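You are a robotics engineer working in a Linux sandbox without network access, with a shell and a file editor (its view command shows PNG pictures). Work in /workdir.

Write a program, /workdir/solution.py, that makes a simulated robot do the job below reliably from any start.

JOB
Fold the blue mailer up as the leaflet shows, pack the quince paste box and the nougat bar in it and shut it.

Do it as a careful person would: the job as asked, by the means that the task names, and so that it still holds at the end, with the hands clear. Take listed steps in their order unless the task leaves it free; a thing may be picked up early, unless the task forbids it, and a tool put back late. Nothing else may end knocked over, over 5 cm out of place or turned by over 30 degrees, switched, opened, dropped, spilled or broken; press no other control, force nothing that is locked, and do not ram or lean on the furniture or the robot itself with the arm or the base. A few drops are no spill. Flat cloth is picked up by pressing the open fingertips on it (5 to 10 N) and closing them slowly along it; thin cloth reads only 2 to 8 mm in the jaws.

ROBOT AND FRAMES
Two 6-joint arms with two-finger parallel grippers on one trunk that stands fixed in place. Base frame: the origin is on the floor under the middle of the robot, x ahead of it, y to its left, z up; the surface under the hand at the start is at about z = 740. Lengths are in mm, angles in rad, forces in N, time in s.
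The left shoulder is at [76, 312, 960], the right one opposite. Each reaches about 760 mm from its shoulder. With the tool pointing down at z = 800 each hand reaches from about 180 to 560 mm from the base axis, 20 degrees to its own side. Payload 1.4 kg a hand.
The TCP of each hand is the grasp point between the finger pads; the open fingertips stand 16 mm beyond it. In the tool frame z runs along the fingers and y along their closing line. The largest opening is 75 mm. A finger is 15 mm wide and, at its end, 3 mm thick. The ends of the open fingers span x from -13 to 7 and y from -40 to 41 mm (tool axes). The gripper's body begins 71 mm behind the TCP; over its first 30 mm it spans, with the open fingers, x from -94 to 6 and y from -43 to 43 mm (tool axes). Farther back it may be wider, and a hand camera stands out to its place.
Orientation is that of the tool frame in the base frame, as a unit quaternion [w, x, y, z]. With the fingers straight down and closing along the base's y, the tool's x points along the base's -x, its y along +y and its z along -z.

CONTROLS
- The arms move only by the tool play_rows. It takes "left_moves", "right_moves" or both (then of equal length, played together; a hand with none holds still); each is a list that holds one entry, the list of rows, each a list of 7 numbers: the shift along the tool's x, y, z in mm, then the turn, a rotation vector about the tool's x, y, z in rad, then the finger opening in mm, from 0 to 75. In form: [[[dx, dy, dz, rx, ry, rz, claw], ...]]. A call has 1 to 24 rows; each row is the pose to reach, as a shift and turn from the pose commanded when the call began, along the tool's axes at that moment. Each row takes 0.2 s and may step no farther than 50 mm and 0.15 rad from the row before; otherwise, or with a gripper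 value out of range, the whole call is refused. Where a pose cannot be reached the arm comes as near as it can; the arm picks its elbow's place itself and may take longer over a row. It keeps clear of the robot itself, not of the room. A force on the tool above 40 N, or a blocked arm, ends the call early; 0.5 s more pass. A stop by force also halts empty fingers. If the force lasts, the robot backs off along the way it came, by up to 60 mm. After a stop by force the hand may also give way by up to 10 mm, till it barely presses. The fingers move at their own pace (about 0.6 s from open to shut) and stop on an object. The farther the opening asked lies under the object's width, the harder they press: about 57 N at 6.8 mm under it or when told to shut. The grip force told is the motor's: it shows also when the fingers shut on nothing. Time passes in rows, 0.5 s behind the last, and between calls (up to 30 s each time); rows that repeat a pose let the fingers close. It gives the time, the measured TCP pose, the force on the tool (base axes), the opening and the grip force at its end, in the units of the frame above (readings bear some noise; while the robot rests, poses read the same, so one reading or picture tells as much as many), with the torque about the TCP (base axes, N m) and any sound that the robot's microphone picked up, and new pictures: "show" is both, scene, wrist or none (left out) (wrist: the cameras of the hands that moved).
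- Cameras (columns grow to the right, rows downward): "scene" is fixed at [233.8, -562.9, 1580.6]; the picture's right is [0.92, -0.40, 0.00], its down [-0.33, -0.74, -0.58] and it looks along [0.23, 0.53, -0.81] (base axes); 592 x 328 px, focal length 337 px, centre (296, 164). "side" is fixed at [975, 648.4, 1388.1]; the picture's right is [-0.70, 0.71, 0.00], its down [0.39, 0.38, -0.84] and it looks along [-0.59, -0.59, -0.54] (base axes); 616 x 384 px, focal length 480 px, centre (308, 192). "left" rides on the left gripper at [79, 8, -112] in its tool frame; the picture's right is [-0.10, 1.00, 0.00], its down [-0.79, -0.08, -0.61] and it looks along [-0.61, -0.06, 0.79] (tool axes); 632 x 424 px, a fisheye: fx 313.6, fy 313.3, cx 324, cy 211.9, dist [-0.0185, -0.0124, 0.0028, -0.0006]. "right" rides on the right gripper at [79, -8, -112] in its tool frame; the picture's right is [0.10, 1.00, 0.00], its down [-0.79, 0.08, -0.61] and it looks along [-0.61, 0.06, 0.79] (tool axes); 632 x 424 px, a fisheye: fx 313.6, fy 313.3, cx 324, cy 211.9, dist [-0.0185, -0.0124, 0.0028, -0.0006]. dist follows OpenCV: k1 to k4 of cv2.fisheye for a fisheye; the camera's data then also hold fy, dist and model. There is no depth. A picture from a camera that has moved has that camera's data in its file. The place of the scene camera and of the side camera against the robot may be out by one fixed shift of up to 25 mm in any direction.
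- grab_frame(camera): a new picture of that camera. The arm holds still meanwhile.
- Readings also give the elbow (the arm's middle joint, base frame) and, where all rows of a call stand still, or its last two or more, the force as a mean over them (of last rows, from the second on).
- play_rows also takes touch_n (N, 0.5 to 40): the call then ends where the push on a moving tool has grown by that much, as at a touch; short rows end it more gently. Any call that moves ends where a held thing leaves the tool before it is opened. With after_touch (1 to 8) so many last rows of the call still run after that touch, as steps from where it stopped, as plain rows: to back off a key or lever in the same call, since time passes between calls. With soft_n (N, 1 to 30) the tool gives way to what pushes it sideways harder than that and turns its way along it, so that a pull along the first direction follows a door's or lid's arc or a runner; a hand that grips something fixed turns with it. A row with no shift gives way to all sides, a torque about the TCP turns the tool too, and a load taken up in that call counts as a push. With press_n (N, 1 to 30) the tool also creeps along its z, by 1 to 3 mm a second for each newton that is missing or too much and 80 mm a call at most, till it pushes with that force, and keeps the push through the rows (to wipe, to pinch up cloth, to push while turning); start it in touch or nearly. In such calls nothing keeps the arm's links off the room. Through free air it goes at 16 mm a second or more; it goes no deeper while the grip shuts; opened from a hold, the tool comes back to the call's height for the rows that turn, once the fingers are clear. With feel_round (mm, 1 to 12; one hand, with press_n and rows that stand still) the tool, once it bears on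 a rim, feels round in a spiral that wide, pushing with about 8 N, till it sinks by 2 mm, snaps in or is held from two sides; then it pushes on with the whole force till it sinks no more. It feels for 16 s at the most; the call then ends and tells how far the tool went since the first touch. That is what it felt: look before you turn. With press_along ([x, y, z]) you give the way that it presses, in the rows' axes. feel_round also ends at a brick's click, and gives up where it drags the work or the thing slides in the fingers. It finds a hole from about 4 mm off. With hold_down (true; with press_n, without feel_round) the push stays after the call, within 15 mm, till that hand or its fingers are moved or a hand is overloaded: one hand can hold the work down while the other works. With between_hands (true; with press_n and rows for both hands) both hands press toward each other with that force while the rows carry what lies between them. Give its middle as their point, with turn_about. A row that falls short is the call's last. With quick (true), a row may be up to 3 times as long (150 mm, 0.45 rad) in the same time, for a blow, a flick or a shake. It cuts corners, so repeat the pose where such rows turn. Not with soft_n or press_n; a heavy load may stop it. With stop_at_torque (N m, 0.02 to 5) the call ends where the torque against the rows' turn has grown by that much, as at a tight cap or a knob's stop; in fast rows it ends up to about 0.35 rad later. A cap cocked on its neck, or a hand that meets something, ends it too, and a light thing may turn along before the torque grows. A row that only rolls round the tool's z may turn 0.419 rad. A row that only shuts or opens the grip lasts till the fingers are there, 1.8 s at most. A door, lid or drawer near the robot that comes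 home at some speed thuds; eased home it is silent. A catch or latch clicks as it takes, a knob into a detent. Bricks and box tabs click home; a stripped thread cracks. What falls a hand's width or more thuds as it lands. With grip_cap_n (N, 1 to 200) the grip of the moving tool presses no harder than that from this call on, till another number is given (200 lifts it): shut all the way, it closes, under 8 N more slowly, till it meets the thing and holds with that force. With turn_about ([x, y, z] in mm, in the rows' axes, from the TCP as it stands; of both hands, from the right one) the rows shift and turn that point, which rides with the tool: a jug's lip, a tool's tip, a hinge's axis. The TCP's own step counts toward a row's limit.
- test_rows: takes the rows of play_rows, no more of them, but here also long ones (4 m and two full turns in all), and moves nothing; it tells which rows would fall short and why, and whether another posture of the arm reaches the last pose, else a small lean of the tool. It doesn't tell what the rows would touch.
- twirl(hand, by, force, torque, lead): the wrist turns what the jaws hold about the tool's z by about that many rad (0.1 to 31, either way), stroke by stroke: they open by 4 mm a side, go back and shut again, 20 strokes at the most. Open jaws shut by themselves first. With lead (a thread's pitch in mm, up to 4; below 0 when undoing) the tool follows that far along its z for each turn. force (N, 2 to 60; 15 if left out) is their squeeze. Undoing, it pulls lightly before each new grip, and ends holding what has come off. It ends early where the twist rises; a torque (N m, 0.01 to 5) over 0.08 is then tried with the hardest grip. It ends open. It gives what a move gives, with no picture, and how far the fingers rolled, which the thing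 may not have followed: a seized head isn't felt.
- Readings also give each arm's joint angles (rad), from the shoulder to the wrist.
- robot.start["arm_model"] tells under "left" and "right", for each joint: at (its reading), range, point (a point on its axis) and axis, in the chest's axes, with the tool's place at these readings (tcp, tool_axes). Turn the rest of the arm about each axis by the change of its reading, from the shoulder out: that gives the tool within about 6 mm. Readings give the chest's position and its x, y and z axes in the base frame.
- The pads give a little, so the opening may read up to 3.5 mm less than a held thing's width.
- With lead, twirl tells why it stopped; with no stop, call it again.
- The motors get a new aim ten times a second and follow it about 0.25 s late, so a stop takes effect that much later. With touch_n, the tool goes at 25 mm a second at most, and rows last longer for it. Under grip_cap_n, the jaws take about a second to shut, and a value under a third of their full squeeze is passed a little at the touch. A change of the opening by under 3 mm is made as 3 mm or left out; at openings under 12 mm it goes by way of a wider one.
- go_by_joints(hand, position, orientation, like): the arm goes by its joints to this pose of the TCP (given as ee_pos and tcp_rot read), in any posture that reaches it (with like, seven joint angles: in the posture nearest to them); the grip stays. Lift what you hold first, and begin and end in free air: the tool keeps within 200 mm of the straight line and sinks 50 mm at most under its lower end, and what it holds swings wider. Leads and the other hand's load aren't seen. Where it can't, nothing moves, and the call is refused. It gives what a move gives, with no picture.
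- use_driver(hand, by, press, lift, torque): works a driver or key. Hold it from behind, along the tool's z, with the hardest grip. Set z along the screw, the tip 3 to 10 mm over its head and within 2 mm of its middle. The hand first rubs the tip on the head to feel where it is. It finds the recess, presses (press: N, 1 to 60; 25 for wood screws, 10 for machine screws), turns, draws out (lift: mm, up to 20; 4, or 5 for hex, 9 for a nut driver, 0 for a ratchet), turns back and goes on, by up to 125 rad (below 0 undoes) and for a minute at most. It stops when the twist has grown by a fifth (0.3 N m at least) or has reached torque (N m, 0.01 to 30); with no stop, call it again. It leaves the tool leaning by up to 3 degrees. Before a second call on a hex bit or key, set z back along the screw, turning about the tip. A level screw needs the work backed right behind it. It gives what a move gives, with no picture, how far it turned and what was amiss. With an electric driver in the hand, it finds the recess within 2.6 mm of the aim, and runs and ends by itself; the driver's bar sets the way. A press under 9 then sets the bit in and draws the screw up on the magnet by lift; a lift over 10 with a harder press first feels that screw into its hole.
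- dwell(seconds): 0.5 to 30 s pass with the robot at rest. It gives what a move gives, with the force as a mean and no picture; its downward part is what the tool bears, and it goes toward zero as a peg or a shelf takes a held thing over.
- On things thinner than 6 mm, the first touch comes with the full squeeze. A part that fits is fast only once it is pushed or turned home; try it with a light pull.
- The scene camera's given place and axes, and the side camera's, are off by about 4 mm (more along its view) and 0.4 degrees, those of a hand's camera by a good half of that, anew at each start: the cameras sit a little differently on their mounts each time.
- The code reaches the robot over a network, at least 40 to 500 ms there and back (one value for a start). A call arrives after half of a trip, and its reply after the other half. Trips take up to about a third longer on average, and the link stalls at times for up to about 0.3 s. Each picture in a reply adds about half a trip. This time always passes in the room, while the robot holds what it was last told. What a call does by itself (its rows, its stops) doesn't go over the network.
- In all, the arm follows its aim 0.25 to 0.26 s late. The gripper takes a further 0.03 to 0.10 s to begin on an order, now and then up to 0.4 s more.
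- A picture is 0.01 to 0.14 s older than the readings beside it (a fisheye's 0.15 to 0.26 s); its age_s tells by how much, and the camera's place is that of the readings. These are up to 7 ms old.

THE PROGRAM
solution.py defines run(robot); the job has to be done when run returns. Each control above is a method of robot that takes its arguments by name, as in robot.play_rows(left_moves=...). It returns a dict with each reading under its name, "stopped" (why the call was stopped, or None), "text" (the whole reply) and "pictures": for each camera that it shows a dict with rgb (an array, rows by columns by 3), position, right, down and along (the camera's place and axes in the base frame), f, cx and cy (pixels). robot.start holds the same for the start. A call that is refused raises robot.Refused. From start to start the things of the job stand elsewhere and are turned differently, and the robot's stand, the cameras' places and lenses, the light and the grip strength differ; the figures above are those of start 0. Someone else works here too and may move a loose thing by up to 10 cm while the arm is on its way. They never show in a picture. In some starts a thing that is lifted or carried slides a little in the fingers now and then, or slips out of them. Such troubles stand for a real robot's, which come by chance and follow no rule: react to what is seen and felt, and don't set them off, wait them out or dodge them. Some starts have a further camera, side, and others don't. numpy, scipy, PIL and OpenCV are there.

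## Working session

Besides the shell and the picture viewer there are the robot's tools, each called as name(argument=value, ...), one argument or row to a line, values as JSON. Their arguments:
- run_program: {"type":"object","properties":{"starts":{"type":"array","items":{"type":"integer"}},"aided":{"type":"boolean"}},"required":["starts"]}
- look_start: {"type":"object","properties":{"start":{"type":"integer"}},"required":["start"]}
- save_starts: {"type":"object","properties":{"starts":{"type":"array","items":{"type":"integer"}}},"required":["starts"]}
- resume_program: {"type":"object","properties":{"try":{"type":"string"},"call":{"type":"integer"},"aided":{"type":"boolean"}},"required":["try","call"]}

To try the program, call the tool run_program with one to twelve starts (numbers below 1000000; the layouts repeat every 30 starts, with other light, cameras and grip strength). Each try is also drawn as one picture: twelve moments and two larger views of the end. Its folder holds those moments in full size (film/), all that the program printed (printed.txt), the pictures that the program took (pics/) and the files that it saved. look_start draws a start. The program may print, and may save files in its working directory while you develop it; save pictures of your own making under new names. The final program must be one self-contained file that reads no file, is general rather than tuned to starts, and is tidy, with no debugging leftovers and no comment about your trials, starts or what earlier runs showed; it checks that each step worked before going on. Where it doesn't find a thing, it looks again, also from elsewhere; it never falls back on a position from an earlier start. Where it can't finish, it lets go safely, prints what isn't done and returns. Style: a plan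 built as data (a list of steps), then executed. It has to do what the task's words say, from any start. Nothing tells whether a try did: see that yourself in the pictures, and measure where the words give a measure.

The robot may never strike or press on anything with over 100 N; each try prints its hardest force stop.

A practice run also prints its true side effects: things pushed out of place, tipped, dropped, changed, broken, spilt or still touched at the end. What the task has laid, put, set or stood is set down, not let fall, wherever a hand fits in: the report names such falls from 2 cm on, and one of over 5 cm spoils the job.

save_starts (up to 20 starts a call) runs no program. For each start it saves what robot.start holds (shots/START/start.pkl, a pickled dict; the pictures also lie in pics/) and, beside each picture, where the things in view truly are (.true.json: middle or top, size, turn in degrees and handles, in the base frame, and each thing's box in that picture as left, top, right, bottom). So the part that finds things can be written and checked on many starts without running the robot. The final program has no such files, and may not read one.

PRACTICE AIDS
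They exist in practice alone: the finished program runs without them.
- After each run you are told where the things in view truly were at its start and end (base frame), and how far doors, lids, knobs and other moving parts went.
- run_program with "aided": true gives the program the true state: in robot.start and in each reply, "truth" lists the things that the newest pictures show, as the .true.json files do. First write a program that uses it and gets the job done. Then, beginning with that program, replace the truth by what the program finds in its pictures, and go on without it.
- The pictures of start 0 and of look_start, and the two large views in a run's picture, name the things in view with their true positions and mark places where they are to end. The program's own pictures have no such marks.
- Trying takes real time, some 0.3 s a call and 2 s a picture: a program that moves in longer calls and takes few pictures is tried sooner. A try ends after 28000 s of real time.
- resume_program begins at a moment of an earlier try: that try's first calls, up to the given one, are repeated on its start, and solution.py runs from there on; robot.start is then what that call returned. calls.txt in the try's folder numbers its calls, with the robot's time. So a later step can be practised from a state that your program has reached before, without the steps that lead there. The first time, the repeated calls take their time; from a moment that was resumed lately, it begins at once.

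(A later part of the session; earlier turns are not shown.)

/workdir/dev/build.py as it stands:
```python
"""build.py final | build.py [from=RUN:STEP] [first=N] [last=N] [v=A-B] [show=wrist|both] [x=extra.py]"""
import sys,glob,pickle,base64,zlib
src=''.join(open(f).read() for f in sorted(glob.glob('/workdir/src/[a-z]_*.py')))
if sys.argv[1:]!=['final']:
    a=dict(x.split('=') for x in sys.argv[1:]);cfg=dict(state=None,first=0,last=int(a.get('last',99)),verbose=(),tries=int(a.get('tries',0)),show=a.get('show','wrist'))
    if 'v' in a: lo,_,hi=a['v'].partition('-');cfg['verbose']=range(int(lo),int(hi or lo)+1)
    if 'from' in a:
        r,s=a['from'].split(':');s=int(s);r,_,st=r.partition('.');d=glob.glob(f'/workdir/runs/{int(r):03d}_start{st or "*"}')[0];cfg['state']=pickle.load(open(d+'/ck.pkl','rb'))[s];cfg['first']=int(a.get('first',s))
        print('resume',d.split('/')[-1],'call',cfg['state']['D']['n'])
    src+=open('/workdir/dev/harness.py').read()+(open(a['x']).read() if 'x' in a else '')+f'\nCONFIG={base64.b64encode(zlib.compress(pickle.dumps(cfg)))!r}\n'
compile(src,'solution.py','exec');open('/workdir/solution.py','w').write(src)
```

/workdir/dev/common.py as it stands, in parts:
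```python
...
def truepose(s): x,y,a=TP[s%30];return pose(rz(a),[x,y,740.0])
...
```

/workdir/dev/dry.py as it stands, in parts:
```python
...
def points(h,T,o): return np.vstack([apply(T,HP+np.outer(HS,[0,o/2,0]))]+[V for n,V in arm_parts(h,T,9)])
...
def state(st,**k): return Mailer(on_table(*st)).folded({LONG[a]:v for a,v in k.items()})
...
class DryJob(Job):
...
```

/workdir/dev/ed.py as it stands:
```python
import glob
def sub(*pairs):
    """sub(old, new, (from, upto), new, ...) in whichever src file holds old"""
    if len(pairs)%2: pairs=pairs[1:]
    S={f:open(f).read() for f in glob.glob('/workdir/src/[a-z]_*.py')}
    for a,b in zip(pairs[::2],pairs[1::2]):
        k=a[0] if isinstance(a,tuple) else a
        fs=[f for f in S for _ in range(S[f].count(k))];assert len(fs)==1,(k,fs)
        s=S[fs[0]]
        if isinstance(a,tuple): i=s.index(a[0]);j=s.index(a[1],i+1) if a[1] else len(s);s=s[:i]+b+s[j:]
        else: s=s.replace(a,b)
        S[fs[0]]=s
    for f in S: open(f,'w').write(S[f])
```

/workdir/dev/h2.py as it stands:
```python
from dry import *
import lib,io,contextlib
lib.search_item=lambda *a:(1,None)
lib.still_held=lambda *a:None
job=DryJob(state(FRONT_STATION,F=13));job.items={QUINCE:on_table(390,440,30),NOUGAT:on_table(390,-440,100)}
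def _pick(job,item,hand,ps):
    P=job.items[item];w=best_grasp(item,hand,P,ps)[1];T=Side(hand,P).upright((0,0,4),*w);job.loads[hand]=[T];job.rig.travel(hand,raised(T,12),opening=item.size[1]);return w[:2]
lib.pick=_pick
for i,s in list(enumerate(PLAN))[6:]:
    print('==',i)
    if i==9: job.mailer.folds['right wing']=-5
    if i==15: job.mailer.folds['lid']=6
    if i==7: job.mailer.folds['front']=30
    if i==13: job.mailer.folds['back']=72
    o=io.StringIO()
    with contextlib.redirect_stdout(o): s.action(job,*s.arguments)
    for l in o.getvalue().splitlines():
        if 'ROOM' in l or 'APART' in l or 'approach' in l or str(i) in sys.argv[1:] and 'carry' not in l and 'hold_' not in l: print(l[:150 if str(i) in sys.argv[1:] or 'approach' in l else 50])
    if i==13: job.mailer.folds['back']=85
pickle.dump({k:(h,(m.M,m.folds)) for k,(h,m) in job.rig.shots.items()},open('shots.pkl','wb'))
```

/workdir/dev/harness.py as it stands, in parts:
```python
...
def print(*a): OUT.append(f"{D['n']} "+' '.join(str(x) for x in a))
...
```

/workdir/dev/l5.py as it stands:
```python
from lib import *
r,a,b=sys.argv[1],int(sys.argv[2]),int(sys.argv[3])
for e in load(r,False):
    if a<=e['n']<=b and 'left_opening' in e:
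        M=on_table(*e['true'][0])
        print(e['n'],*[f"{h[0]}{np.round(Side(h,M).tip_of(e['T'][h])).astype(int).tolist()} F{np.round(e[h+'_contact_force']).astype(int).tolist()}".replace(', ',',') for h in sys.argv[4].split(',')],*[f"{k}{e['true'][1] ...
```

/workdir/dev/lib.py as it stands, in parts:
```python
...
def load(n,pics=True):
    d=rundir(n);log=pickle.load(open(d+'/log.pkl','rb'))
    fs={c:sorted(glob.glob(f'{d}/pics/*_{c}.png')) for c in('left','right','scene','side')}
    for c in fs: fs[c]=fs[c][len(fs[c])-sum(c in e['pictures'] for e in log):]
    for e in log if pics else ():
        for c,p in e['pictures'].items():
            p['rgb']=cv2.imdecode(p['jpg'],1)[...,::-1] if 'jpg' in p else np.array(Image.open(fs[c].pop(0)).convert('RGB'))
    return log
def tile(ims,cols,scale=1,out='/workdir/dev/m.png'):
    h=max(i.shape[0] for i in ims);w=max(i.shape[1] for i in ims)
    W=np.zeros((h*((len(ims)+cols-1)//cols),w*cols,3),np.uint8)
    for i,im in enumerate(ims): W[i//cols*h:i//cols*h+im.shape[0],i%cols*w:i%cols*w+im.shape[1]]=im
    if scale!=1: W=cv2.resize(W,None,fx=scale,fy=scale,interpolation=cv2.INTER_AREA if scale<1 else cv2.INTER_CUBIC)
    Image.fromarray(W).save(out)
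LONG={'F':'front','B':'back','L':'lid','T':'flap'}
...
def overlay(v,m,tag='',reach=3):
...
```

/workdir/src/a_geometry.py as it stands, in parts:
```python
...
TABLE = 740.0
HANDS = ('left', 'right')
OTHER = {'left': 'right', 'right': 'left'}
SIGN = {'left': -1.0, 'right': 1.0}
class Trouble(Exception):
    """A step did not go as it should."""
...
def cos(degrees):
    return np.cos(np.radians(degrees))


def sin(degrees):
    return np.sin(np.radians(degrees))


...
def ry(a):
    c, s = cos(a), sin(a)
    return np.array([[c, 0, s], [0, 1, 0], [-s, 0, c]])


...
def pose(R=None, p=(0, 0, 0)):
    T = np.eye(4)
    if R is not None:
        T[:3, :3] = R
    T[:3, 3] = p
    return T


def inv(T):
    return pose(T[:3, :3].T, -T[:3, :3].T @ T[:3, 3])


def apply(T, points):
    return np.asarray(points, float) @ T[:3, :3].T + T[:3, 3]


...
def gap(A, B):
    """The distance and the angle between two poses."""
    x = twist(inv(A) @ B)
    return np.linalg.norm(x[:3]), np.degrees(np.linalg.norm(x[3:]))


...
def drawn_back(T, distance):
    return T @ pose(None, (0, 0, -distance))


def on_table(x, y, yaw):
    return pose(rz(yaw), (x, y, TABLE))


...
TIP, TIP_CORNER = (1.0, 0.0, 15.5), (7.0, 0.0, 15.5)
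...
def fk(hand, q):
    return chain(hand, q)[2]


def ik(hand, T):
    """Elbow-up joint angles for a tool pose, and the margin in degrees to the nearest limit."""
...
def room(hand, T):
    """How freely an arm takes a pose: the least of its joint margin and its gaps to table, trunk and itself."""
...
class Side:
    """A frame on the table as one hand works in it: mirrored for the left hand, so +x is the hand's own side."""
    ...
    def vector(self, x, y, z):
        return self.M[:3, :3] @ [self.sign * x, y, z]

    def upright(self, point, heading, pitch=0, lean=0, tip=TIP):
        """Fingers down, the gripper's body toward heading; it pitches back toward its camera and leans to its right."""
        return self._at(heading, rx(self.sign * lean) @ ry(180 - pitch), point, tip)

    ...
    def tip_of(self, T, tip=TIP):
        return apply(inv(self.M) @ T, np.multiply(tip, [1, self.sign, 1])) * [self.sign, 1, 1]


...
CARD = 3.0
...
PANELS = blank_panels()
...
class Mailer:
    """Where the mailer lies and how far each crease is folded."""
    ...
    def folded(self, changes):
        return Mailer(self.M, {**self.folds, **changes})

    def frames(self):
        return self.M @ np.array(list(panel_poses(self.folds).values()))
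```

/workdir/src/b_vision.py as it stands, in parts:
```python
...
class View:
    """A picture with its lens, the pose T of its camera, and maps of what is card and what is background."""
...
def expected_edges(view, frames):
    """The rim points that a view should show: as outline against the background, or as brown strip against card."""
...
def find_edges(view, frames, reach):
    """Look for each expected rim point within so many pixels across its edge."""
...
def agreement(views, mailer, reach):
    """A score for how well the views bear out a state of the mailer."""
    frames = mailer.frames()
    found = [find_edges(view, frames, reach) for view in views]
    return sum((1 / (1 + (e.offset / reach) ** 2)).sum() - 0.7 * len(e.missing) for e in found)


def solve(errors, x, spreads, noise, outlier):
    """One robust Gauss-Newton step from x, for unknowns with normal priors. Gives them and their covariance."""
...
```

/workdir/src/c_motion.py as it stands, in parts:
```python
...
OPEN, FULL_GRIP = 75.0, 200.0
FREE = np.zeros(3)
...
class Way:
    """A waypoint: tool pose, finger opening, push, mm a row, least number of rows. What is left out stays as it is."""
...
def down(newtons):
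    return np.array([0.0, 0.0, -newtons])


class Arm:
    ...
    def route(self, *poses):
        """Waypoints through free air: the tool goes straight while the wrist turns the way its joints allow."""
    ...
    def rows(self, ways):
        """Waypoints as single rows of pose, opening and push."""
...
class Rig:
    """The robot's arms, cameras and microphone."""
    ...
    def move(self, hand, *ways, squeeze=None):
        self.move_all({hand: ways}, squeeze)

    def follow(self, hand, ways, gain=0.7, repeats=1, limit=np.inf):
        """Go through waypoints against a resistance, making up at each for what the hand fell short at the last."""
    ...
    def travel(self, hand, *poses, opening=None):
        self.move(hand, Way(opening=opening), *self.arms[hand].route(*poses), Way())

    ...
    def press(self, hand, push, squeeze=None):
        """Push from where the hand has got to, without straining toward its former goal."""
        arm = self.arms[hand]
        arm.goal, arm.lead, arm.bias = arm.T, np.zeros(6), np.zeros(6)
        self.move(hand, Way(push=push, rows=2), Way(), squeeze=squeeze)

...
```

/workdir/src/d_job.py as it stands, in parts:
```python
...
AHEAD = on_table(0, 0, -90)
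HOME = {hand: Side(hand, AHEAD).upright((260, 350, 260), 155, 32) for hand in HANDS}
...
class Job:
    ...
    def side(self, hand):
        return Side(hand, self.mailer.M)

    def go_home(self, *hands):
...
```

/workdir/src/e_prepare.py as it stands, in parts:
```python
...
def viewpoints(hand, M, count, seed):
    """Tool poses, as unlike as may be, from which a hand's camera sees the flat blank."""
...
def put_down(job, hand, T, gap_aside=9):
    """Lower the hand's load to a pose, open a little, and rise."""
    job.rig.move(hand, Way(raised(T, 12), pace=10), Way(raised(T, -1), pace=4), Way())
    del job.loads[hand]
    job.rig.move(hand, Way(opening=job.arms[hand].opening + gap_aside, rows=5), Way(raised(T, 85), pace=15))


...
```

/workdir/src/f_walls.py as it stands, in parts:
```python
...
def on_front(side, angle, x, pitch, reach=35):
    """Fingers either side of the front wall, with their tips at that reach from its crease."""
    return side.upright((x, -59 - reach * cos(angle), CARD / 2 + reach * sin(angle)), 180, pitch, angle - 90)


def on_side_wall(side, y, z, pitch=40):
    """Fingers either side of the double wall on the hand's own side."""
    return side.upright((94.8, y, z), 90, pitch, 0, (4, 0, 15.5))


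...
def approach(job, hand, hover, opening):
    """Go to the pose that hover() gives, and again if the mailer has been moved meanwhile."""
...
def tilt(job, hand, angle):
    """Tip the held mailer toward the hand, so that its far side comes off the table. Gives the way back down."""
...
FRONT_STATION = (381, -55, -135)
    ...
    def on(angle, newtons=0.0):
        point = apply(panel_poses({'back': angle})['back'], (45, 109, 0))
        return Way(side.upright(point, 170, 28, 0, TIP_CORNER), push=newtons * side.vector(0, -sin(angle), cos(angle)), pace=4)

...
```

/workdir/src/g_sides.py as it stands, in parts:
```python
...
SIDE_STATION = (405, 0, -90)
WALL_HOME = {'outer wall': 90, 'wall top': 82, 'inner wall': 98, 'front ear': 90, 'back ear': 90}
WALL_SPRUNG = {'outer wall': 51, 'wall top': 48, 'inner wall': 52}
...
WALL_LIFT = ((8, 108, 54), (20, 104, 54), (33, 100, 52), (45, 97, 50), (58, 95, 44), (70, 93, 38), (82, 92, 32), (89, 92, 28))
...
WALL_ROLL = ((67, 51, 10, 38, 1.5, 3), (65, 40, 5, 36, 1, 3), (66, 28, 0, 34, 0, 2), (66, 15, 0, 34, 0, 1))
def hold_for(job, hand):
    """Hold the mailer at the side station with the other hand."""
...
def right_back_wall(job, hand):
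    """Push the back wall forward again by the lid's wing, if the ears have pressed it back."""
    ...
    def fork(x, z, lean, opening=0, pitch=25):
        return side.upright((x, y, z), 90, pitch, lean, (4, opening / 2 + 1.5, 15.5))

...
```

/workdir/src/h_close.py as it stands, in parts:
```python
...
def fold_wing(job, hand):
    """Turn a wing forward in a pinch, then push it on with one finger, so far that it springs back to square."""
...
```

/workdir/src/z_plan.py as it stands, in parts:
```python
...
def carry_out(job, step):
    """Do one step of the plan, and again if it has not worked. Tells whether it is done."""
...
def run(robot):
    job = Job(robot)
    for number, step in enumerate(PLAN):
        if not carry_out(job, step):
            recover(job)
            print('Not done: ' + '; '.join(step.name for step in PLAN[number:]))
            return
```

```bash
cd /workdir/dev; cat > e1.py <<'E'
from ed import sub
sub('''    return min(margin, (points[:, 2].min() - TABLE) / 1.2, trunk / 1.5, forearm / 1.5)
''','''    return min(margin, np.degrees(q[1]) + 30, (points[:, 2].min() - TABLE) / 1.2, trunk / 1.5, forearm / 1.5)


def first_roomy(hand, poses, enough):
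    """The first of some poses that has enough room, or else the roomiest."""
    return max(poses, key=lambda T: min(room(hand, T), enough))
''',
('    def route(self, *poses):','    def rows('),'''    def route(self, *poses):
        """Waypoints through free air: the wrist turns as its joints allow, and the tool goes as straight as it has room to."""
        ways, start = [], self.goal
        for T in poses:
            for q, line in zip(np.linspace(ik(self.hand, start)[0], ik(self.hand, T)[0], 7)[1:-1], np.linspace(start, T, 7)[1:-1]):
                swung = fk(self.hand, q)
                bow = np.maximum(swung[:3, 3] - line[:3, 3], (-np.inf, -np.inf, 0))
                choices = (pose(swung[:3, :3], line[:3, 3] + share * bow) for share in (0, 0.25, 0.5, 0.75, 1))
                ways.append(Way(first_roomy(self.hand, choices, 3), pace=42))
            ways.append(Way(T))
            start = T
        return ways

''',
('def let_go(job, hand):','def approach('),'''def let_go(job, hand, lift=0):
    """Ease a hand off whatever it touches, draw it back along its fingers or lift it, and take it home."""
    arm = job.arms[hand]
    if hand in job.loads:
        job.rig.travel(hand, *job.loads[hand][:0:-1])
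        put_down(job, hand, job.loads[hand][0])
    if max(gap(arm.goal, HOME[hand])) > 25:
        job.rig.press(hand, FREE)
        opening = min(arm.opening + 24, OPEN) if arm.opening > arm.grip + 1 else None
        clear = first_roomy(hand, (pose(None, (z / 4, 0, z)) @ drawn_back(arm.goal, 65 - 0.8 * z) for z in range(lift, 81, 20)), 5)
        job.rig.move(hand, Way(opening=opening, rows=3), Way(clear, pace=12))
        aside = (pose(None, Side(hand, AHEAD).vector(x, 0, z)) @ clear for x, z in ((70, 30), (35, 15), (0, 0)))
        job.rig.travel(hand, first_roomy(hand, aside, 2))
    job.go_home(hand)
    job.holds[hand] = None


''',
('def recover(job):','def carry_out('),'''def recover(job):
    """After trouble, free both hands and look at the mailer again."""
    for hand in sorted(HANDS, key=lambda hand: job.holds[hand] is not None):
        any(succeeds(f'free the {hand} hand', let_go, job, hand, lift) for lift in (0, 40, 80))
    if job.sightings:
        succeeds('look again', job.look)


def succeeds(name, action, *arguments):
    try:
        action(*arguments)
    except (Trouble, ValueError) as trouble:
        print(f'{name}: {trouble}')
        return False
    return True


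''',
('''        try:
            step.action(job''','        if all(job.mailer.folds[name] >= least'),'''        if not (succeeds(step.name, step.action, job, *step.arguments) and (not step.folds or succeeds(step.name, job.look))):
            recover(job)
            if not step.folds:
                continue
''',
('''    now = min(job.mailer.folds[name], 85)
    toward = -np.clip''','''    rig.move(hand, Way(opening=0, rows=6), squeeze=25)'''),'''    def round_to(angle):
        return [on(a, -0.8 * max(a, 0), reach=110 - 0.35 * a).T for a in np.linspace(min(angle, 0), angle, 3)]

    now = min(job.mailer.folds[name], 85)
    job.unsure = {name: (-20, 120)}
    rig.travel(hand, round_to(now)[0], opening=50)
    rig.move(hand, *round_to(now), Way(on(now, -np.clip(now, 0, 75)).T, pace=10), Way(), squeeze=FULL_GRIP)
''',
'''on(85, -65, 50), on(85, -65, 50, reach=80))
    let_go(job, hand)
''','''on(85, -65, 50), on(85, -65, 50, reach=76))
    rig.move(hand, *round_to(85)[1::-1])
    job.go_home(hand)
''')
E
python3 e1.py; python3 h2.py 17 18 | grep -v APART; python3 - <<'E'
from dry import *
job=DryJob(state(SIDE_STATION,**BOX,L=9,lW=80));job.holds['right']=('front',50,33);a=job.arms['right'];a.goal=on_front(job.side('right'),89,50,33);a.q=ik('right',a.goal)[0];job.locked={'left outer wall','right outer wall'}
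fold_wing(job,'left')
job=DryJob(state(SIDE_STATION));w=[]
for s in range(31):
    for h in HANDS:
        a=job.arms[h];a.goal=HOME[h];V=viewpoints(h,truepose(s),6,0) if s<30 else viewpoints(h,on_table(*FRONT_STATION),9,14)
        R=a.rows(a.route(*V,HOME[h]));w.append((round(min(room(h,T) for T,_,_ in R)),round(min(T[2,3] for T,_,_ in R))))
print(sorted(w)[:12],min(z for _,z in w))
E
```

```text
== 6
== 7
== 8
50 fold_back:241 ROOM(6, 'r', 3)  of4
== 9
66 approach:38 ROOM(2, 'l', 12)  of14
67 hold_front:51 ROOM(2, 'l', 0)  of7
68 hold_front:53 ROOM(7, 'l', 0)  l:F/tip-31@0 of7
69 carry:75 ROOM(7, 'l', 0)  l:F/tip-31@10 of15
== 10
== 11
== 12
== 13
== 14
== 15
202 let_go:30 ROOM(3, 'r', 6)  of8
203 let_go:31 ROOM(5, 'r', 0)  of13
== 16
217 let_go:30 ROOM(3, 'l', 6)  of8
218 let_go:31 ROOM(5, 'l', 0)  of13
== 17
233 fold_wing:72   l:lW/tip-24@0 of6
234 fold_wing:74   l:lW/tip-24@0 of5
235 fold_wing:74   l:lW/fin7@0 of4
== 18
244 let_go:25   r:F/tip-31@0 r:rI/fin11@0 of5
245 let_go:28   r:F/tip11@3 r:rI/fin11@3 of9
254 fold_wing:72   r:rW/tip-24@0 of6
255 fold_wing:74   r:rW/tip-24@0 of5
256 fold_wing:74   r:rW/fin10@0 of4
== 19
== 20
1 hold_for:31   r:F/tip-31@0 r:rI/fin11@0 of5
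4 fold_wing:72   l:lW/tip-24@0 of6
5 fold_wing:74  APART49 l:lW/tip-25@2 of4
6 fold_wing:74  APART44 l:lW/fin-11@0 of3
7 fold_wing:74  APART42 l:T/fin3@2 l:lW/fin-10@1 l:L/fin10@2 of3
8 fold_wing:74  APART41 l:L/fin6@2 l:T/fin-4@2 l:lW/fin-11@2 of3
9 fold_wing:77  APART43 l:L/tip11@0 l:T/fin5@0 l:lW/tip-26@4 of12
[(4, 816), (4, 816), (4, 816), (4, 816), (4, 816), (4, 816), (4, 816), (4, 816), (4, 816), (4, 816), (4, 816), (5, 816)] 811
```

```bash
cd /workdir/dev
python3 - <<'E'
from ed import sub
sub('if good < 0.7 * (count + 1):','if good < 0.55 * (count + 1):')
E
python3 l5.py 66.115 556 577 left,right rO rT rI | cut -c1-110; cat > l9.py <<'E'
from lib import *
ims=[]
for r,n in(('66.115',476),('66.95',483)):
    log={e['n']:e for e in load(r)};V=[]
    for k in(n-1,n):
        e=log[k];h=list(e['pictures'])[0];v=View(e['pictures'][h],e['cam'][h]);v.nearest=210*(h=='right');V.append(v)
    m=Mailer(*log[n]['belief'][1:])
    print([(a,[round(agreement([v],m.folded({'left front ear':a}),3)) for v in V]) for a in(-30,-10,0,10,30,50,70,80,88,92,96,100,110)])
    if r=='66.115': ims+=[overlay(v,m.folded({'left front ear':a}),str(a))[40:400,100:560] for v in V for a in(0,92)]
tile(ims,2)
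E
python3 l9.py
```

```text
556 l[96,-5,25] F[1,1,0] r[218,-10,3] F[1,-2,-1] rO1/0 rT0/0 rI0/0
557 l[92,-5,26] F[-3,4,13] r[219,-10,3] F[1,-2,-2] rO5/0 rT3/0 rI2/0
558 l[93,-3,27] F[-3,3,13] r[106,-10,95] F[-2,-2,1] rO84/0 rT5/0 rI4/0
559 l[94,-3,27] F[-4,4,13] r[97,-10,94] F[-2,-2,0] rO90/51 rT5/48 rI3/52
560 l[93,-3,27] F[-2,4,14] r[107,-8,87] F[-2,-5,4] rO90/51 rT5/48 rI3/52
561 l[93,-2,27] F[-3,5,15] r[113,-7,75] F[-3,-7,6] rO90/51 rT7/48 rI0/52
562 l[93,-2,27] F[-2,5,13] r[115,-5,67] F[-5,-17,17] rO91/51 rT8/48 rI-1/52
563 l[93,-3,27] F[-3,7,15] r[119,-3,57] F[-2,-10,9] rO90/51 rT9/48 rI8/52
564 l[93,-3,27] F[0,4,12] r[118,-3,53] F[-4,-12,17] rO91/51 rT13/48 rI11/52
565 l[93,-3,27] F[0,5,12] r[118,-3,51] F[-4,-12,22] rO91/51 rT18/48 rI12/52
566 l[93,-3,27] F[0,6,12] r[121,-1,41] F[-4,-16,28] rO91/51 rT31/48 rI2/52
567 l[93,-3,27] F[-5,6,17] r[113,-2,31] F[0,-1,1] rO91/51 rT26/48 rI9/52
568 l[93,-3,27] F[-4,5,15] r[123,-15,23] F[2,-2,3] rO90/51 rT26/48 rI8/52
569 l[93,-3,27] F[-1,5,12] r[140,-43,4] F[1,-1,10] rO90/51 rT15/48 rI2/52
570 l[93,-3,27] F[-2,4,12] r[139,-44,3] F[2,-1,17] rO90/51 rT15/48 rI2/52
571 l[93,-3,27] F[0,5,13] r[139,-46,3] F[2,0,22] rO90/51 rT15/48 rI2/52
572 l[93,-3,27] F[-4,4,16] r[140,-45,3] F[0,1,2] rO90/51 rT15/48 rI2/52
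573 l[93,-3,27] F[-2,6,17] r[131,-66,64] F[-1,-1,0] rO78/51 rT15/48 rI3/52
574 l[93,-3,27] F[-1,4,13] r[202,-70,94] F[1,1,-1] rO51/51 rT12/48 rI1/52
575 l[93,-3,27] F[-2,5,12] r[273,-64,262] F[0,1,-2] rO51/51 rT12/48 rI1/52
576 l[93,-3,27] F[-3,4,12] r[272,-65,261] F[-1,1,0] rO51/51 rT12/48 rI1/52
577 l[93,-3,27] F[-2,5,12] r[272,-65,261] F[-1,1,-1] rO51/51 rT12/48 rI1/52
[(-30, [145, 41]), (-10, [162, 39]), (0, [196, 40]), (10, [172, 40]), (30, [170, 41]), (50, [175, 42]), (70, [184, 41]), (80, [189, 42]), (88, [193, 42]), (92, [194, 42]), (96, [193, 42]), (100, [192, 42]), (110, [187, 42])]
[(-30, [154, 28]), (-10, [171, 27]), (0, [205, 28]), (10, [181, 30]), (30, [180, 31]), (50, [185, 32]), (70, [193, 32]), (80, [196, 32]), (88, [200, 32]), (92, [201, 32]), (96, [201, 32]), (100, [199, 32]), (110, [195, 32])]
```

View /workdir/dev/m.png

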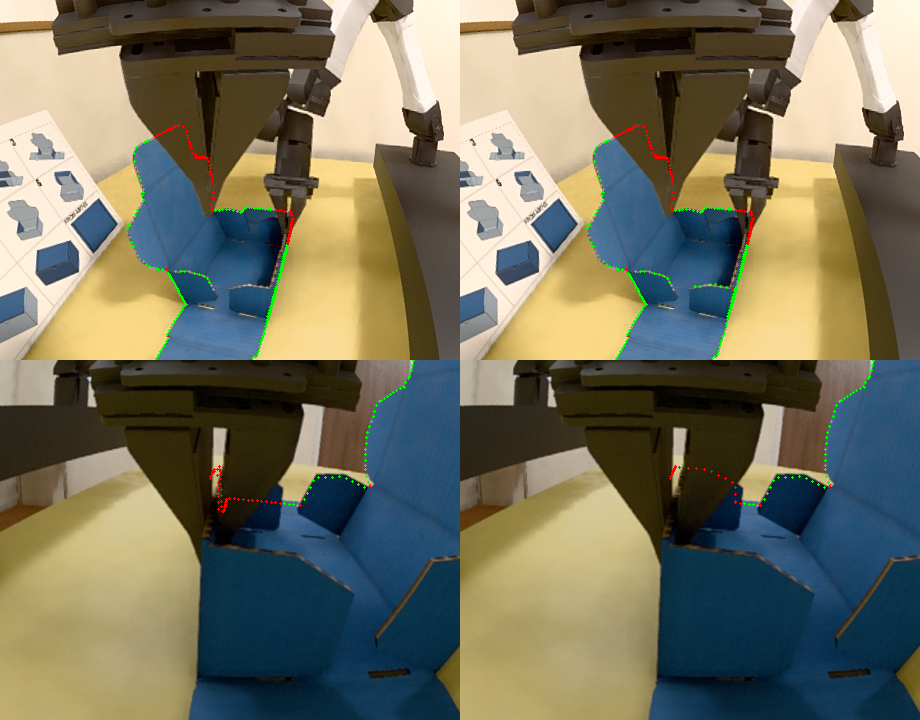

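```bash
cd /workdir/dev; python3 l5.py 66.115 557 563 right rO rT rI rW L B rbe rfe| cut -c1-150; python3 l5.py 66.115 594 600 right rO rT rI rW L; cat > l9.py <<'E'
from lib import *
for d in sorted(glob.glob('/workdir/runs/06[56]*')):
    r=f"{int(d.split('/')[-1][:3])}.{d.split('start')[1]}";log=load(r,False);o=[]
    for h in HANDS:
        i=[i for i,e in enumerate(log) if e['true'][1].get(h+' outer wall',0)>70]
        if i: o.append(f"L{log[i[0]-1]['true'][1].get('lid',0)+1.4*(log[i[0]-1]['true'][1]['back']-90):.0f} "+' '.join(f"{np.round(Side(h,on_table(*e['true'][0])).tip_of(e['T'][h],(4,e[h+'_opening']/2+1.5,15.5))[::2]).astype(int).tolist()}{e['true'][1][h+' wall top']:.0f},{e['true'][1][h+' inner wall']:.0f}".replace(' ','') for e in log[i[0]+1:i[0]+4]))
    print(r,' | '.join(o))
log={e['n']:e for e in load('66.115')};e=log[475];v=View(e['pictures']['left'],e['cam']['left']);m=Mailer(*log[476]['belief'][1:]).folded({'left front ear':92})
k=list(PANELS).index('left front ear');fr=m.frames();print((expected_edges(v,fr)[0]==k).sum(),m.folds['front'],apply(inv(m.M),v.T[:3,3]))
E
python3 l9.py
```

```text
557 r[219,-10,3] F[1,-2,-2] rO5/0 rT3/0 rI2/0 rW-5/-5 L8/7 B88/89 rbe90/91 rfe93/89
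558 r[106,-10,95] F[-2,-2,1] rO84/0 rT5/0 rI4/0 rW-5/-5 L8/7 B88/89 rbe90/91 rfe93/89
559 r[97,-10,94] F[-2,-2,0] rO90/51 rT5/48 rI3/52 rW-5/-5 L7/7 B88/89 rbe90/91 rfe93/89
560 r[107,-8,87] F[-2,-5,4] rO90/51 rT5/48 rI3/52 rW-5/-5 L7/7 B88/89 rbe90/91 rfe93/89
561 r[113,-7,75] F[-3,-7,6] rO90/51 rT7/48 rI0/52 rW-5/-5 L7/7 B88/89 rbe92/91 rfe93/89
562 r[115,-5,67] F[-5,-17,17] rO91/51 rT8/48 rI-1/52 rW-5/-5 L7/7 B88/89 rbe98/91 rfe97/89
563 r[119,-3,57] F[-2,-10,9] rO90/51 rT9/48 rI8/52 rW-6/-5 L6/7 B88/89 rbe93/91 rfe93/89
594 r[87,-1,87] F[-2,-4,2] rO90/51 rT34/48 rI11/52 rW-6/-5 L7/6
595 r[83,-2,79] F[-2,-4,3] rO90/51 rT48/48 rI12/52 rW-6/-5 L7/6
596 r[88,2,70] F[-4,-8,10] rO89/51 rT64/48 rI11/52 rW-6/-5 L6/6
597 r[90,8,69] F[-3,-10,10] rO89/51 rT70/48 rI9/52 rW-6/-5 L4/6
598 r[80,-3,46] F[1,-1,4] rO90/51 rT99/48 rI24/52 rW-6/-5 L7/6
599 r[82,-18,28] F[0,-1,2] rO90/51 rT99/48 rI49/52 rW-6/-5 L7/6
600 r[84,-26,12] F[0,0,2] rO90/51 rT99/48 rI59/52 rW-6/-5 L7/6
65.78 
65.79 L-3 [94,92]6,4 [88,92]17,12 [73,82]48,13 | L-1 [93,94]5,4 [91,91]11,9 [76,83]41,12
65.80 L-5 [93,90]7,5 [86,91]17,12 [71,83]47,13 | L-1 [94,92]6,4 [90,90]13,10 [76,84]39,12
65.82 L-5 [92,93]8,5 [85,93]18,12 [72,83]46,13 | L-1 [94,92]6,4 [88,94]15,12 [72,83]47,13
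65.84 L3 [91,92]8,6 [84,92]20,12 [70,83]47,13 | L4 [92,93]5,4 [89,91]12,10 [76,82]44,12
65.85 L3 [93,91]8,4 [85,92]19,12 [72,83]47,13 | L5 [95,92]4,4 [96,91]5,2 [92,79]16,7
65.86 L-3 [90,93]10,8 [82,91]25,12 [69,83]50,13 | L-2 [92,93]7,5 [90,90]14,11 [75,84]40,12
65.87 L-3 [91,93]9,7 [85,92]19,12 [70,83]48,13 | L-1 [94,92]6,4 [91,90]12,10 [76,84]40,12
66.102 L-5 [94,92]6,4 [91,90]12,10 [76,85]40,12 | L-2 [94,93]5,4 [93,90]11,8 [78,82]42,12
66.115 L5 [93,92]8,5 [84,92]23,12 [70,82]51,13 | L6 [95,93]5,3 [96,90]5,3 [95,79]7,0
66.117 L-4 [91,91]11,8 [83,90]25,12 [69,81]53,13 | L-1 [95,92]5,4 [92,90]13,10 [77,83]42,12
66.78 L-4 [94,92]8,6 [87,93]23,12 [72,80]58,12 | L-2 [91,92]9,6 [85,93]19,12 [69,81]49,13
66.88 L-5 [94,92]6,4 [90,91]13,10 [76,85]40,12 | L-1 [93,92]6,4 [88,93]16,12 [72,82]48,13
66.89 L3 [93,92]6,5 [85,94]18,12 [70,83]47,13 | L5 [96,93]5,4 [98,90]5,3 [84,81]38,11
66.91 L-0 [92,93]7,5 [84,93]20,12 [73,84]43,13 | L2 [95,93]5,4 [92,90]12,9 [77,82]42,12
66.92 L2 [94,93]6,4 [90,92]14,11 [76,81]46,12 | L3 [93,93]6,4 [86,94]17,12 [71,82]47,13
66.94 L-5 [93,92]8,5 [86,93]17,12 [72,84]43,13 | L-1 [94,93]6,4 [92,90]13,10 [78,84]43,12
66.95 L3 [92,92]7,5 [85,94]18,12 [71,83]46,13 | L4 [94,92]6,4 [92,89]13,10 [77,83]41,12
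17 83.74372844511605 [-390.9  -99.9  328.1]
```

```bash
cd /workdir/dev; cat > e1.py <<'E'
from ed import sub
sub(('def agreement(','def solve('),'''def agreement(views, mailer, reach):
    """A score for how well the views bear out a state of the mailer. Panels that claim the same edge share it."""
    frames, score = mailer.frames(), 0
    for view in views:
        edges = find_edges(view, frames, reach)
        rivals = (cdist(edges.pixel, edges.pixel) < 4) & (edges.panel[:, None] != edges.panel)
        score += (1 / (1 + (edges.offset / reach) ** 2) / (1 + rivals.any(1))).sum() - 0.7 * len(edges.missing)
    return score


''','from scipy.optimize import least_squares\n','from scipy.spatial.distance import cdist\n')
E
grep -n least_squares ../src/*.py; python3 e1.py; cat > l9.py <<'E'
from lib import *
for r,n in(('66.115',476),('66.95',483)):
    log={e['n']:e for e in load(r)};V=[]
    for k in(n-1,n):
        e=log[k];h=list(e['pictures'])[0];v=View(e['pictures'][h],e['cam'][h]);v.nearest=210*(h=='right');V.append(v)
    m=Mailer(*log[n]['belief'][1:])
    print([(a,round(agreement(V,m.folded({'left front ear':a}),3))) for a in(-30,-10,0,10,30,50,70,80,88,92,96,100,110)])
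S=[]
for d in sorted(glob.glob('/workdir/runs/06[56]*')):
    r=f"{int(d.split('/')[-1][:3])}.{d.split('start')[1]}";log=load(r,False)
    for h in HANDS:
        i=[i for i,e in enumerate(log) if e['true'][1].get(h+' outer wall',0)>70]
        if i: S.append([np.linalg.norm(apply(e['T'][h],TIP)-apply(e['rows'][-1][1],TIP)) if 'rows' in e else 0 for e in log[i[0]+1:i[0]+9]])
print(np.sort(S,0)[[0,16,-4,-3,-2,-1]].round())
E
python3 l9.py; cat > l10.py <<'E'
from lib import *
for d in sorted(glob.glob('/workdir/runs/06[0-9]*')):
    r=f"{int(d.split('/')[-1][:3])}.{d.split('start')[1]}";log=load(r,False);ck=pickle.load(open(d+'/ck.pkl','rb'));o=[]
    step=lambda n:max(i for i in ck if ck[i]['D']['n']<n)
    for a,b in zip(log,log[1:]):
        for k in a.get('items',{}):
            x,y=np.array(a['items'][k]['centre']),np.array(b['items'][k]['centre'])
            tips=min(np.linalg.norm(e['T'][h][:3,3]-x) for e in log[max(0,b['n']-log[0]['n']-14):b['n']-log[0]['n']+1] for h in HANDS) if np.linalg.norm(x-y)>12 else 0
            if tips>40: o.append(f"{k[:4]}@{step(b['n'])}:{b['n']} {np.linalg.norm(x-y):.0f}")
    if o: print(r,*o)
E
python3 l10.py
```

```text
../src/a_geometry.py:12:from scipy.optimize import least_squares
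[(-30, 147), (-10, 158), (0, 173), (10, 160), (30, 161), (50, 165), (70, 171), (80, 176), (88, 181), (92, 182), (96, 181), (100, 180), (110, 175)]
[(-30, 144), (-10, 156), (0, 171), (10, 161), (30, 162), (50, 166), (70, 172), (80, 175), (88, 179), (92, 179), (96, 179), (100, 177), (110, 174)]
[[ 2.  1.  3.  4.  6.  3.  1.  2.]
 [ 3.  3.  8.  7. 10.  8.  7.  3.]
 [ 4.  6. 11.  9. 12. 11.  9.  4.]
 [ 5.  6. 11. 10. 13. 11.  9.  4.]
 [ 5.  7. 11. 11. 13. 11.  9.  4.]
 [ 5.  7. 13. 20. 27. 30. 35. 39.]]
60.31 quin@16:619 49 quin@17:669 74 noug@17:669 61 quin@19:756 54 noug@19:756 72 quin@20:801 13 noug@20:801 13 quin@20:802 18 noug@20:802 59 quin@20:803 13
60.32 quin@2:78 83 quin@2:79 16 noug@3:97 85 quin@16:679 30 quin@17:729 73 noug@17:729 53
60.34 quin@16:649 43
60.43 quin@15:624 15 quin@15:656 37 quin@17:713 85 noug@17:713 68 quin@19:816 46 noug@19:816 58
60.53 quin@16:597 44 quin@17:646 77 quin@19:733 57 noug@19:733 73
61.33 quin@2:77 98 noug@3:124 38 noug@3:125 48 quin@16:716 38 quin@17:762 75 noug@17:762 61 quin@19:831 50 noug@19:831 64 quin@20:879 22 noug@20:879 21 quin@20:895 17 noug@20:895 28 quin@20:905 22 noug@20:905 42 quin@20:908 23 quin@20:921 39 noug@20:921 35 quin@20:925 42 noug@20:925 40 quin@20:929 42 noug@20:929 39 quin@20:941 44 noug@20:941 39
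61.34 quin@16:633 24 quin@17:681 65 noug@17:681 52 quin@19:750 44 noug@19:750 58 quin@20:795 13 quin@20:796 22 noug@20:796 21 quin@20:812 17 noug@20:812 22 quin@20:835 40 noug@20:835 40 quin@20:839 45 noug@20:839 45 quin@20:843 44 noug@20:843 43 quin@20:855 47 noug@20:855 47 quin@20:863 28 noug@20:863 27
61.35 quin@16:683 29 noug@16:700 57 noug@16:701 17 quin@17:734 69 noug@17:734 57 quin@19:828 38 noug@19:828 50
61.51 quin@16:701 37 quin@17:749 70 noug@17:749 56 quin@19:818 47 noug@19:818 56 quin@20:865 22 noug@20:865 21 quin@20:879 17 noug@20:879 22 quin@20:882 13 quin@20:889 22 noug@20:889 29 noug@20:890 22 quin@20:892 21 quin@20:905 38 noug@20:905 34 quin@20:917 36 noug@20:917 33 quin@20:921 39 noug@20:921 36 quin@20:925 37 noug@20:925 34
62.66 quin@17:656 63 noug@17:656 51 quin@19:725 43 noug@19:725 53
62.68 quin@16:608 12 quin@17:656 58 noug@17:656 51 quin@18:697 15 noug@18:697 15 quin@19:725 37 noug@19:725 50
62.69 quin@2:79 56 quin@16:656 34 quin@17:703 68 noug@17:703 58 quin@19:772 43 noug@19:772 54
62.70 noug@16:751 60 quin@17:785 69 noug@17:785 61 quin@19:854 39 noug@19:854 54
62.71 quin@16:629 16 quin@17:677 59 noug@17:677 47 quin@19:771 45 noug@19:771 59
62.74 quin@16:615 32 quin@17:662 68 noug@17:662 54 quin@19:731 42 noug@19:731 57
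62.77 quin@3:107 35 quin@17:662 54 noug@17:662 46 quin@19:731 44 noug@19:731 36
65.79 quin@17:718 60 noug@17:718 57 quin@18:759 12 noug@18:759 12 quin@19:787 39 noug@19:787 49
65.80 quin@16:616 39 quin@17:664 73 noug@17:664 60 quin@19:729 49 noug@19:729 62
65.82 quin@16:641 38 quin@17:689 68 noug@17:689 57 quin@19:758 36 noug@19:758 46
65.84 quin@16:598 27 quin@17:645 62 noug@17:645 55 quin@19:714 36 noug@19:714 46
65.85 quin@16:630 33 quin@17:678 69 noug@17:678 59 noug@18:747 13 quin@19:772 46 noug@19:772 58
65.86 quin@16:650 37 quin@18:766 13 noug@18:766 13 quin@19:791 43 noug@19:791 56
65.87 quin@16:629 41 quin@17:675 73 noug@17:675 58 quin@19:744 41 noug@19:744 52
66.102 quin@16:659 26 quin@17:706 70 noug@17:706 63 quin@19:775 46 noug@19:775 58
66.115 quin@16:673 23 quin@17:765 73 noug@17:765 60
66.117 quin@16:655 36 quin@17:701 73 noug@17:701 64 quin@19:770 43 noug@19:770 54
66.78 quin@16:650 29 quin@17:698 57 noug@17:698 40 quin@17:726 13 quin@19:782 37 noug@19:782 62
66.88 quin@16:646 39 quin@17:693 73 noug@17:693 65 quin@19:762 42
66.89 quin@16:608 14 quin@17:700 63 noug@17:700 52 quin@18:741 12 noug@18:741 12 quin@19:769 38 noug@19:769 50
66.91 quin@16:599 33 quin@17:647 64 noug@17:647 54 quin@19:716 32 noug@19:716 49
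66.92 noug@3:98 59 noug@3:99 20 quin@17:688 62 noug@17:688 51 quin@19:782 48 noug@19:782 64
66.94 quin@16:616 37 quin@17:664 70 noug@17:664 55 quin@19:729 35 noug@19:729 50
66.95 quin@16:646 23 quin@17:694 68 noug@17:694 55 quin@19:763 36 noug@19:763 51
```

```bash
cd /workdir/dev; cat > e1.py <<'E'
from ed import sub
sub(('WALL_BREAK = (','WALL_ROLL = ('),'''WALL_START = ((92, 93, 26, 0, 2, 0), (85, 89, 24, 20, 2.5, 1), (85, 90, 24, 20, 3.5, 1), (85, 91, 24, 20, 5, 1),
              (85, 92, 24, 20, 6.5, 1))
WALL_BREAK = ((77, 79, 20, 34, 2, 2), (72, 63, 15, 38, 2, 3.5))
''',
'''    def named(folds):
''','''    def onto(x, z, lean, opening, inward, downward):
        return Way(fork(x, z, lean, opening), opening, side.vector(-inward, 0, -downward), 4, 3)

    def named(folds):
''',
('''    for path, gain in ((WALL_BREAK''','''    rig.heard = '''),'''    for stage in WALL_START:
        rig.follow(hand, [onto(*stage)])
        if stage[3] and side.tip_of(arm.T, (4, arm.opening / 2 + 1.5, 15.5))[0] < 92:
            break
    else:
        raise Trouble('the inner wall does not bend')
    for path, gain in ((WALL_BREAK, 0.7), (WALL_ROLL, 0.3)):
        rig.follow(hand, [onto(*stage) for stage in path], gain, limit=26)
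        arm.bias = np.zeros(6)
''',
'    rig, side, y = job.rig, job.side(hand), -10\n','    rig, arm, side, y = job.rig, job.arms[hand], job.side(hand), -10\n')
E
python3 e1.py; python3 - <<'E'
from lib import *
for e in load('66.115',False):
    if 590<=e['n']<=603 and 'rows' in e: h='right';print(e['n'],round(np.linalg.norm(apply(e['T'][h],TIP)-apply(e['rows'][-1][1],TIP))),np.round(Side(h,on_table(*e['true'][0])).tip_of(e['T'][h],(4,e[h+'_opening']/2+1.5,15.5))),[round(e['true'][1][LONG[k]]) for k in('rO','rT','rI')],e[h+'_opening'])
E
```

```text
590 5 [201.  -7.   6.] [50, 12, 1] 0.0
591 296 [198.  -6.   6.] [50, 12, 1] 0.0
592 3 [89. -5. 95.] [90, 16, 2] 0.0
593 1 [84. -5. 92.] [90, 22, 6] 0.0
594 2 [76. -4. 91.] [90, 34, 11] 19.8
595 6 [66. -5. 84.] [90, 48, 12] 33.8
596 18 [68.  0. 75.] [89, 64, 11] 37.6
597 34 [70.  8. 72.] [89, 70, 9] 37.2
598 21 [60. -5. 47.] [90, 99, 24] 35.2
599 5 [ 63. -20.  27.] [90, 99, 49] 34.0
600 8 [ 66. -28.  11.] [90, 99, 59] 34.0
602 6 [ 91. -26.  14.] [90, 79, 102] 8.6
603 2 [ 88. -26.  13.] [90, 79, 101] 9.0
```

```bash
cd /workdir/dev; cat > e1.py <<'E'
from ed import sub
sub(('def fold_side(job, hand):','# ---------------------------------------------------------------- packing'),'''def fork(side, x, z, lean, opening=0, pitch=25):
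    """The hand over the side wall, with its inner fingertip at x and z."""
    return side.upright((x, WALL_Y, z), 90, pitch, lean, (4, opening / 2 + 1.5, 15.5))


def fork_push(side, x, z, lean, opening, inward, downward):
    return Way(fork(side, x, z, lean, opening), opening, side.vector(-inward, 0, -downward), 4, 3)


def raise_flat_side(job, hand):
    """Get the fingers under a side wall, stand it up, and push its inner wall till the creases give."""
    rig, arm, side = job.rig, job.arms[hand], job.side(hand)
    level = tilt(job, OTHER[hand], 4)
    rig.travel(hand, fork(side, 255, 70, 54, 0, 15), opening=0)
    rig.move(hand, fork(side, 248, 25, 54, 0, 15), Way(fork(side, 240, 9, 54, 0, 15), pace=4), fork(side, 208, 7, 54, 0, 15),
             Way(), squeeze=FULL_GRIP)
    rig.move(OTHER[hand], level, Way(push=down(10)))
    rig.move(hand, *(Way(fork(side, 98.3 + r * cos(a), CARD / 2 + r * sin(a), lean, 0, np.interp(a, (0, 60), (15, 25))),
                         push=0.7 * side.vector(-sin(a), 0, cos(a)), pace=8) for a, r, lean in WALL_LIFT))
    for index, stage in enumerate(WALL_START):
        rig.follow(hand, [fork_push(side, *stage)])
        if index and side.tip_of(arm.T, (4, arm.opening / 2 + 1.5, 15.5))[0] < 92:
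            return rig.follow(hand, [fork_push(side, *stage) for stage in WALL_BREAK])
    raise Trouble('the inner wall does not bend')


def raise_curled_side(job, hand):
    """Set the open fingers over the top of a side wall that has sprung out again, and stand it up."""
    hinge = job.mailer.M @ pose(None, (98.3 * SIGN[hand], 0, 0))
    arc = [hinge @ pose(ry(SIGN[hand] * (90 - angle))) @ inv(hinge) @ fork(job.side(hand), 70, 57, 12, 40)
           for angle in np.linspace(max(job.mailer.folds[f'{hand} outer wall'], 45), 90, 6)]
    job.rig.travel(hand, drawn_back(arc[0], 70), opening=40)
    job.rig.move(hand, *(Way(T, pace=4) for T in arc), squeeze=FULL_GRIP)


def fold_side(job, hand):
    """Raise a side wall, roll its inner wall over the ears, and press its tabs home."""
    hold_for(job, hand)
    if job.mailer.folds['back'] < (85 if job.attempt else 80):
        right_back_wall(job, hand)
    rig, arm, side = job.rig, job.arms[hand], job.side(hand)

    def named(folds):
        return {f'{hand} {name}': angle for name, angle in folds.items()}

    curled = job.mailer.folds[f'{hand} wall top'] + job.mailer.folds[f'{hand} inner wall'] > 50
    job.unsure = {name: (0, 100) for name in named(WALL_SPRUNG)}
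    (raise_curled_side if curled else raise_flat_side)(job, hand)
    job.mailer.folds.update(named(WALL_SPRUNG))
    arm.bias = np.zeros(6)
    rig.follow(hand, [fork_push(side, *stage) for stage in WALL_ROLL], 0.3)
    arm.bias, rig.heard = np.zeros(6), ''
    rig.move(hand, Way(on_side_wall(side, WALL_Y, 17, 25), 9, FREE, rows=5), Way(opening=0, rows=3))
    for newtons in (8, 16, 22, 28):
        if rig.heard.count('click') < 2:
            rig.press(hand, down(newtons), squeeze=14)
    if 'click' in rig.heard:
        job.unsure = {}
        job.mailer.folds.update(named(WALL_HOME), front=89, back=89)
        job.locked |= {'back', *named(WALL_HOME)}
    let_go(job, hand)


''','SIDE_STATION = (405, 0, -90)\n','SIDE_STATION = (405, 0, -90)\nWALL_Y = -10\n')
E
python3 e1.py; cat > x_wall.py <<'E'
_follow=Rig.follow
def follow(self,hand,ways,gain=0.7,*a,**k):
    _follow(self,hand,ways,gain,*a,**k)
    if gain==0.3 and D['job'].attempt==0: raise Trouble('injected')
Rig.follow=follow
E
python3 build.py from=66.115:14 last=14 v=14 show=none x=x_wall.py
```

```text
resume 066_start115 call 535Traceback (most recent call last):
  File "/workdir/dev/e1.py", line 2, in <module>
    sub(('def fold_side(job, hand):','# ---------------------------------------------------------------- packing'),'''def fork(side, x, z, lean, opening=0, pitch=25):
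    ~~~^^^^^^^^^^^^^^^^^^^^^^^^^^^^^^^^^^^^^^^^^^^^^^^^^^^^^^^^^^^^^^^^^^^^^^^^^^^^^^^^^^^^^^^^^^^^^^^^^^^^^^^^^^^^^^^^^^^^^^^^^^^^^^^^^^^^^^^^^^^^^^^^^^^^^^^^^^^^^^^
        """The hand over the side wall, with its inner fingertip at x and z."""
        ^^^^^^^^^^^^^^^^^^^^^^^^^^^^^^^^^^^^^^^^^^^^^^^^^^^^^^^^^^^^^^^^^^^^^^^
    ...<60 lines>...
    
    
    ''','SIDE_STATION = (405, 0, -90)\n','SIDE_STATION = (405, 0, -90)\nWALL_Y = -10\n')
    ^^^^^^^^^^^^^^^^^^^^^^^^^^^^^^^^^^^^^^^^^^^^^^^^^^^^^^^^^^^^^^^^^^^^^^^^^^^^^^^^^^^^
  File "/workdir/dev/ed.py", line 10, in sub
    if isinstance(a,tuple): i=s.index(a[0]);j=s.index(a[1],i+1) if a[1] else len(s);s=s[:i]+b+s[j:]
                                              ~~~~~~~^^^^^^^^^^
ValueError: substring not found
```

```bash
cd /workdir/dev; sed -i "s/,'# ---------------------------------------------------------------- packing')/,None)/" e1.py; python3 e1.py && python3 build.py from=66.115:14 last=14 v=14 show=none x=x_wall.py
```

```text
resume 066_start115 call 535
```

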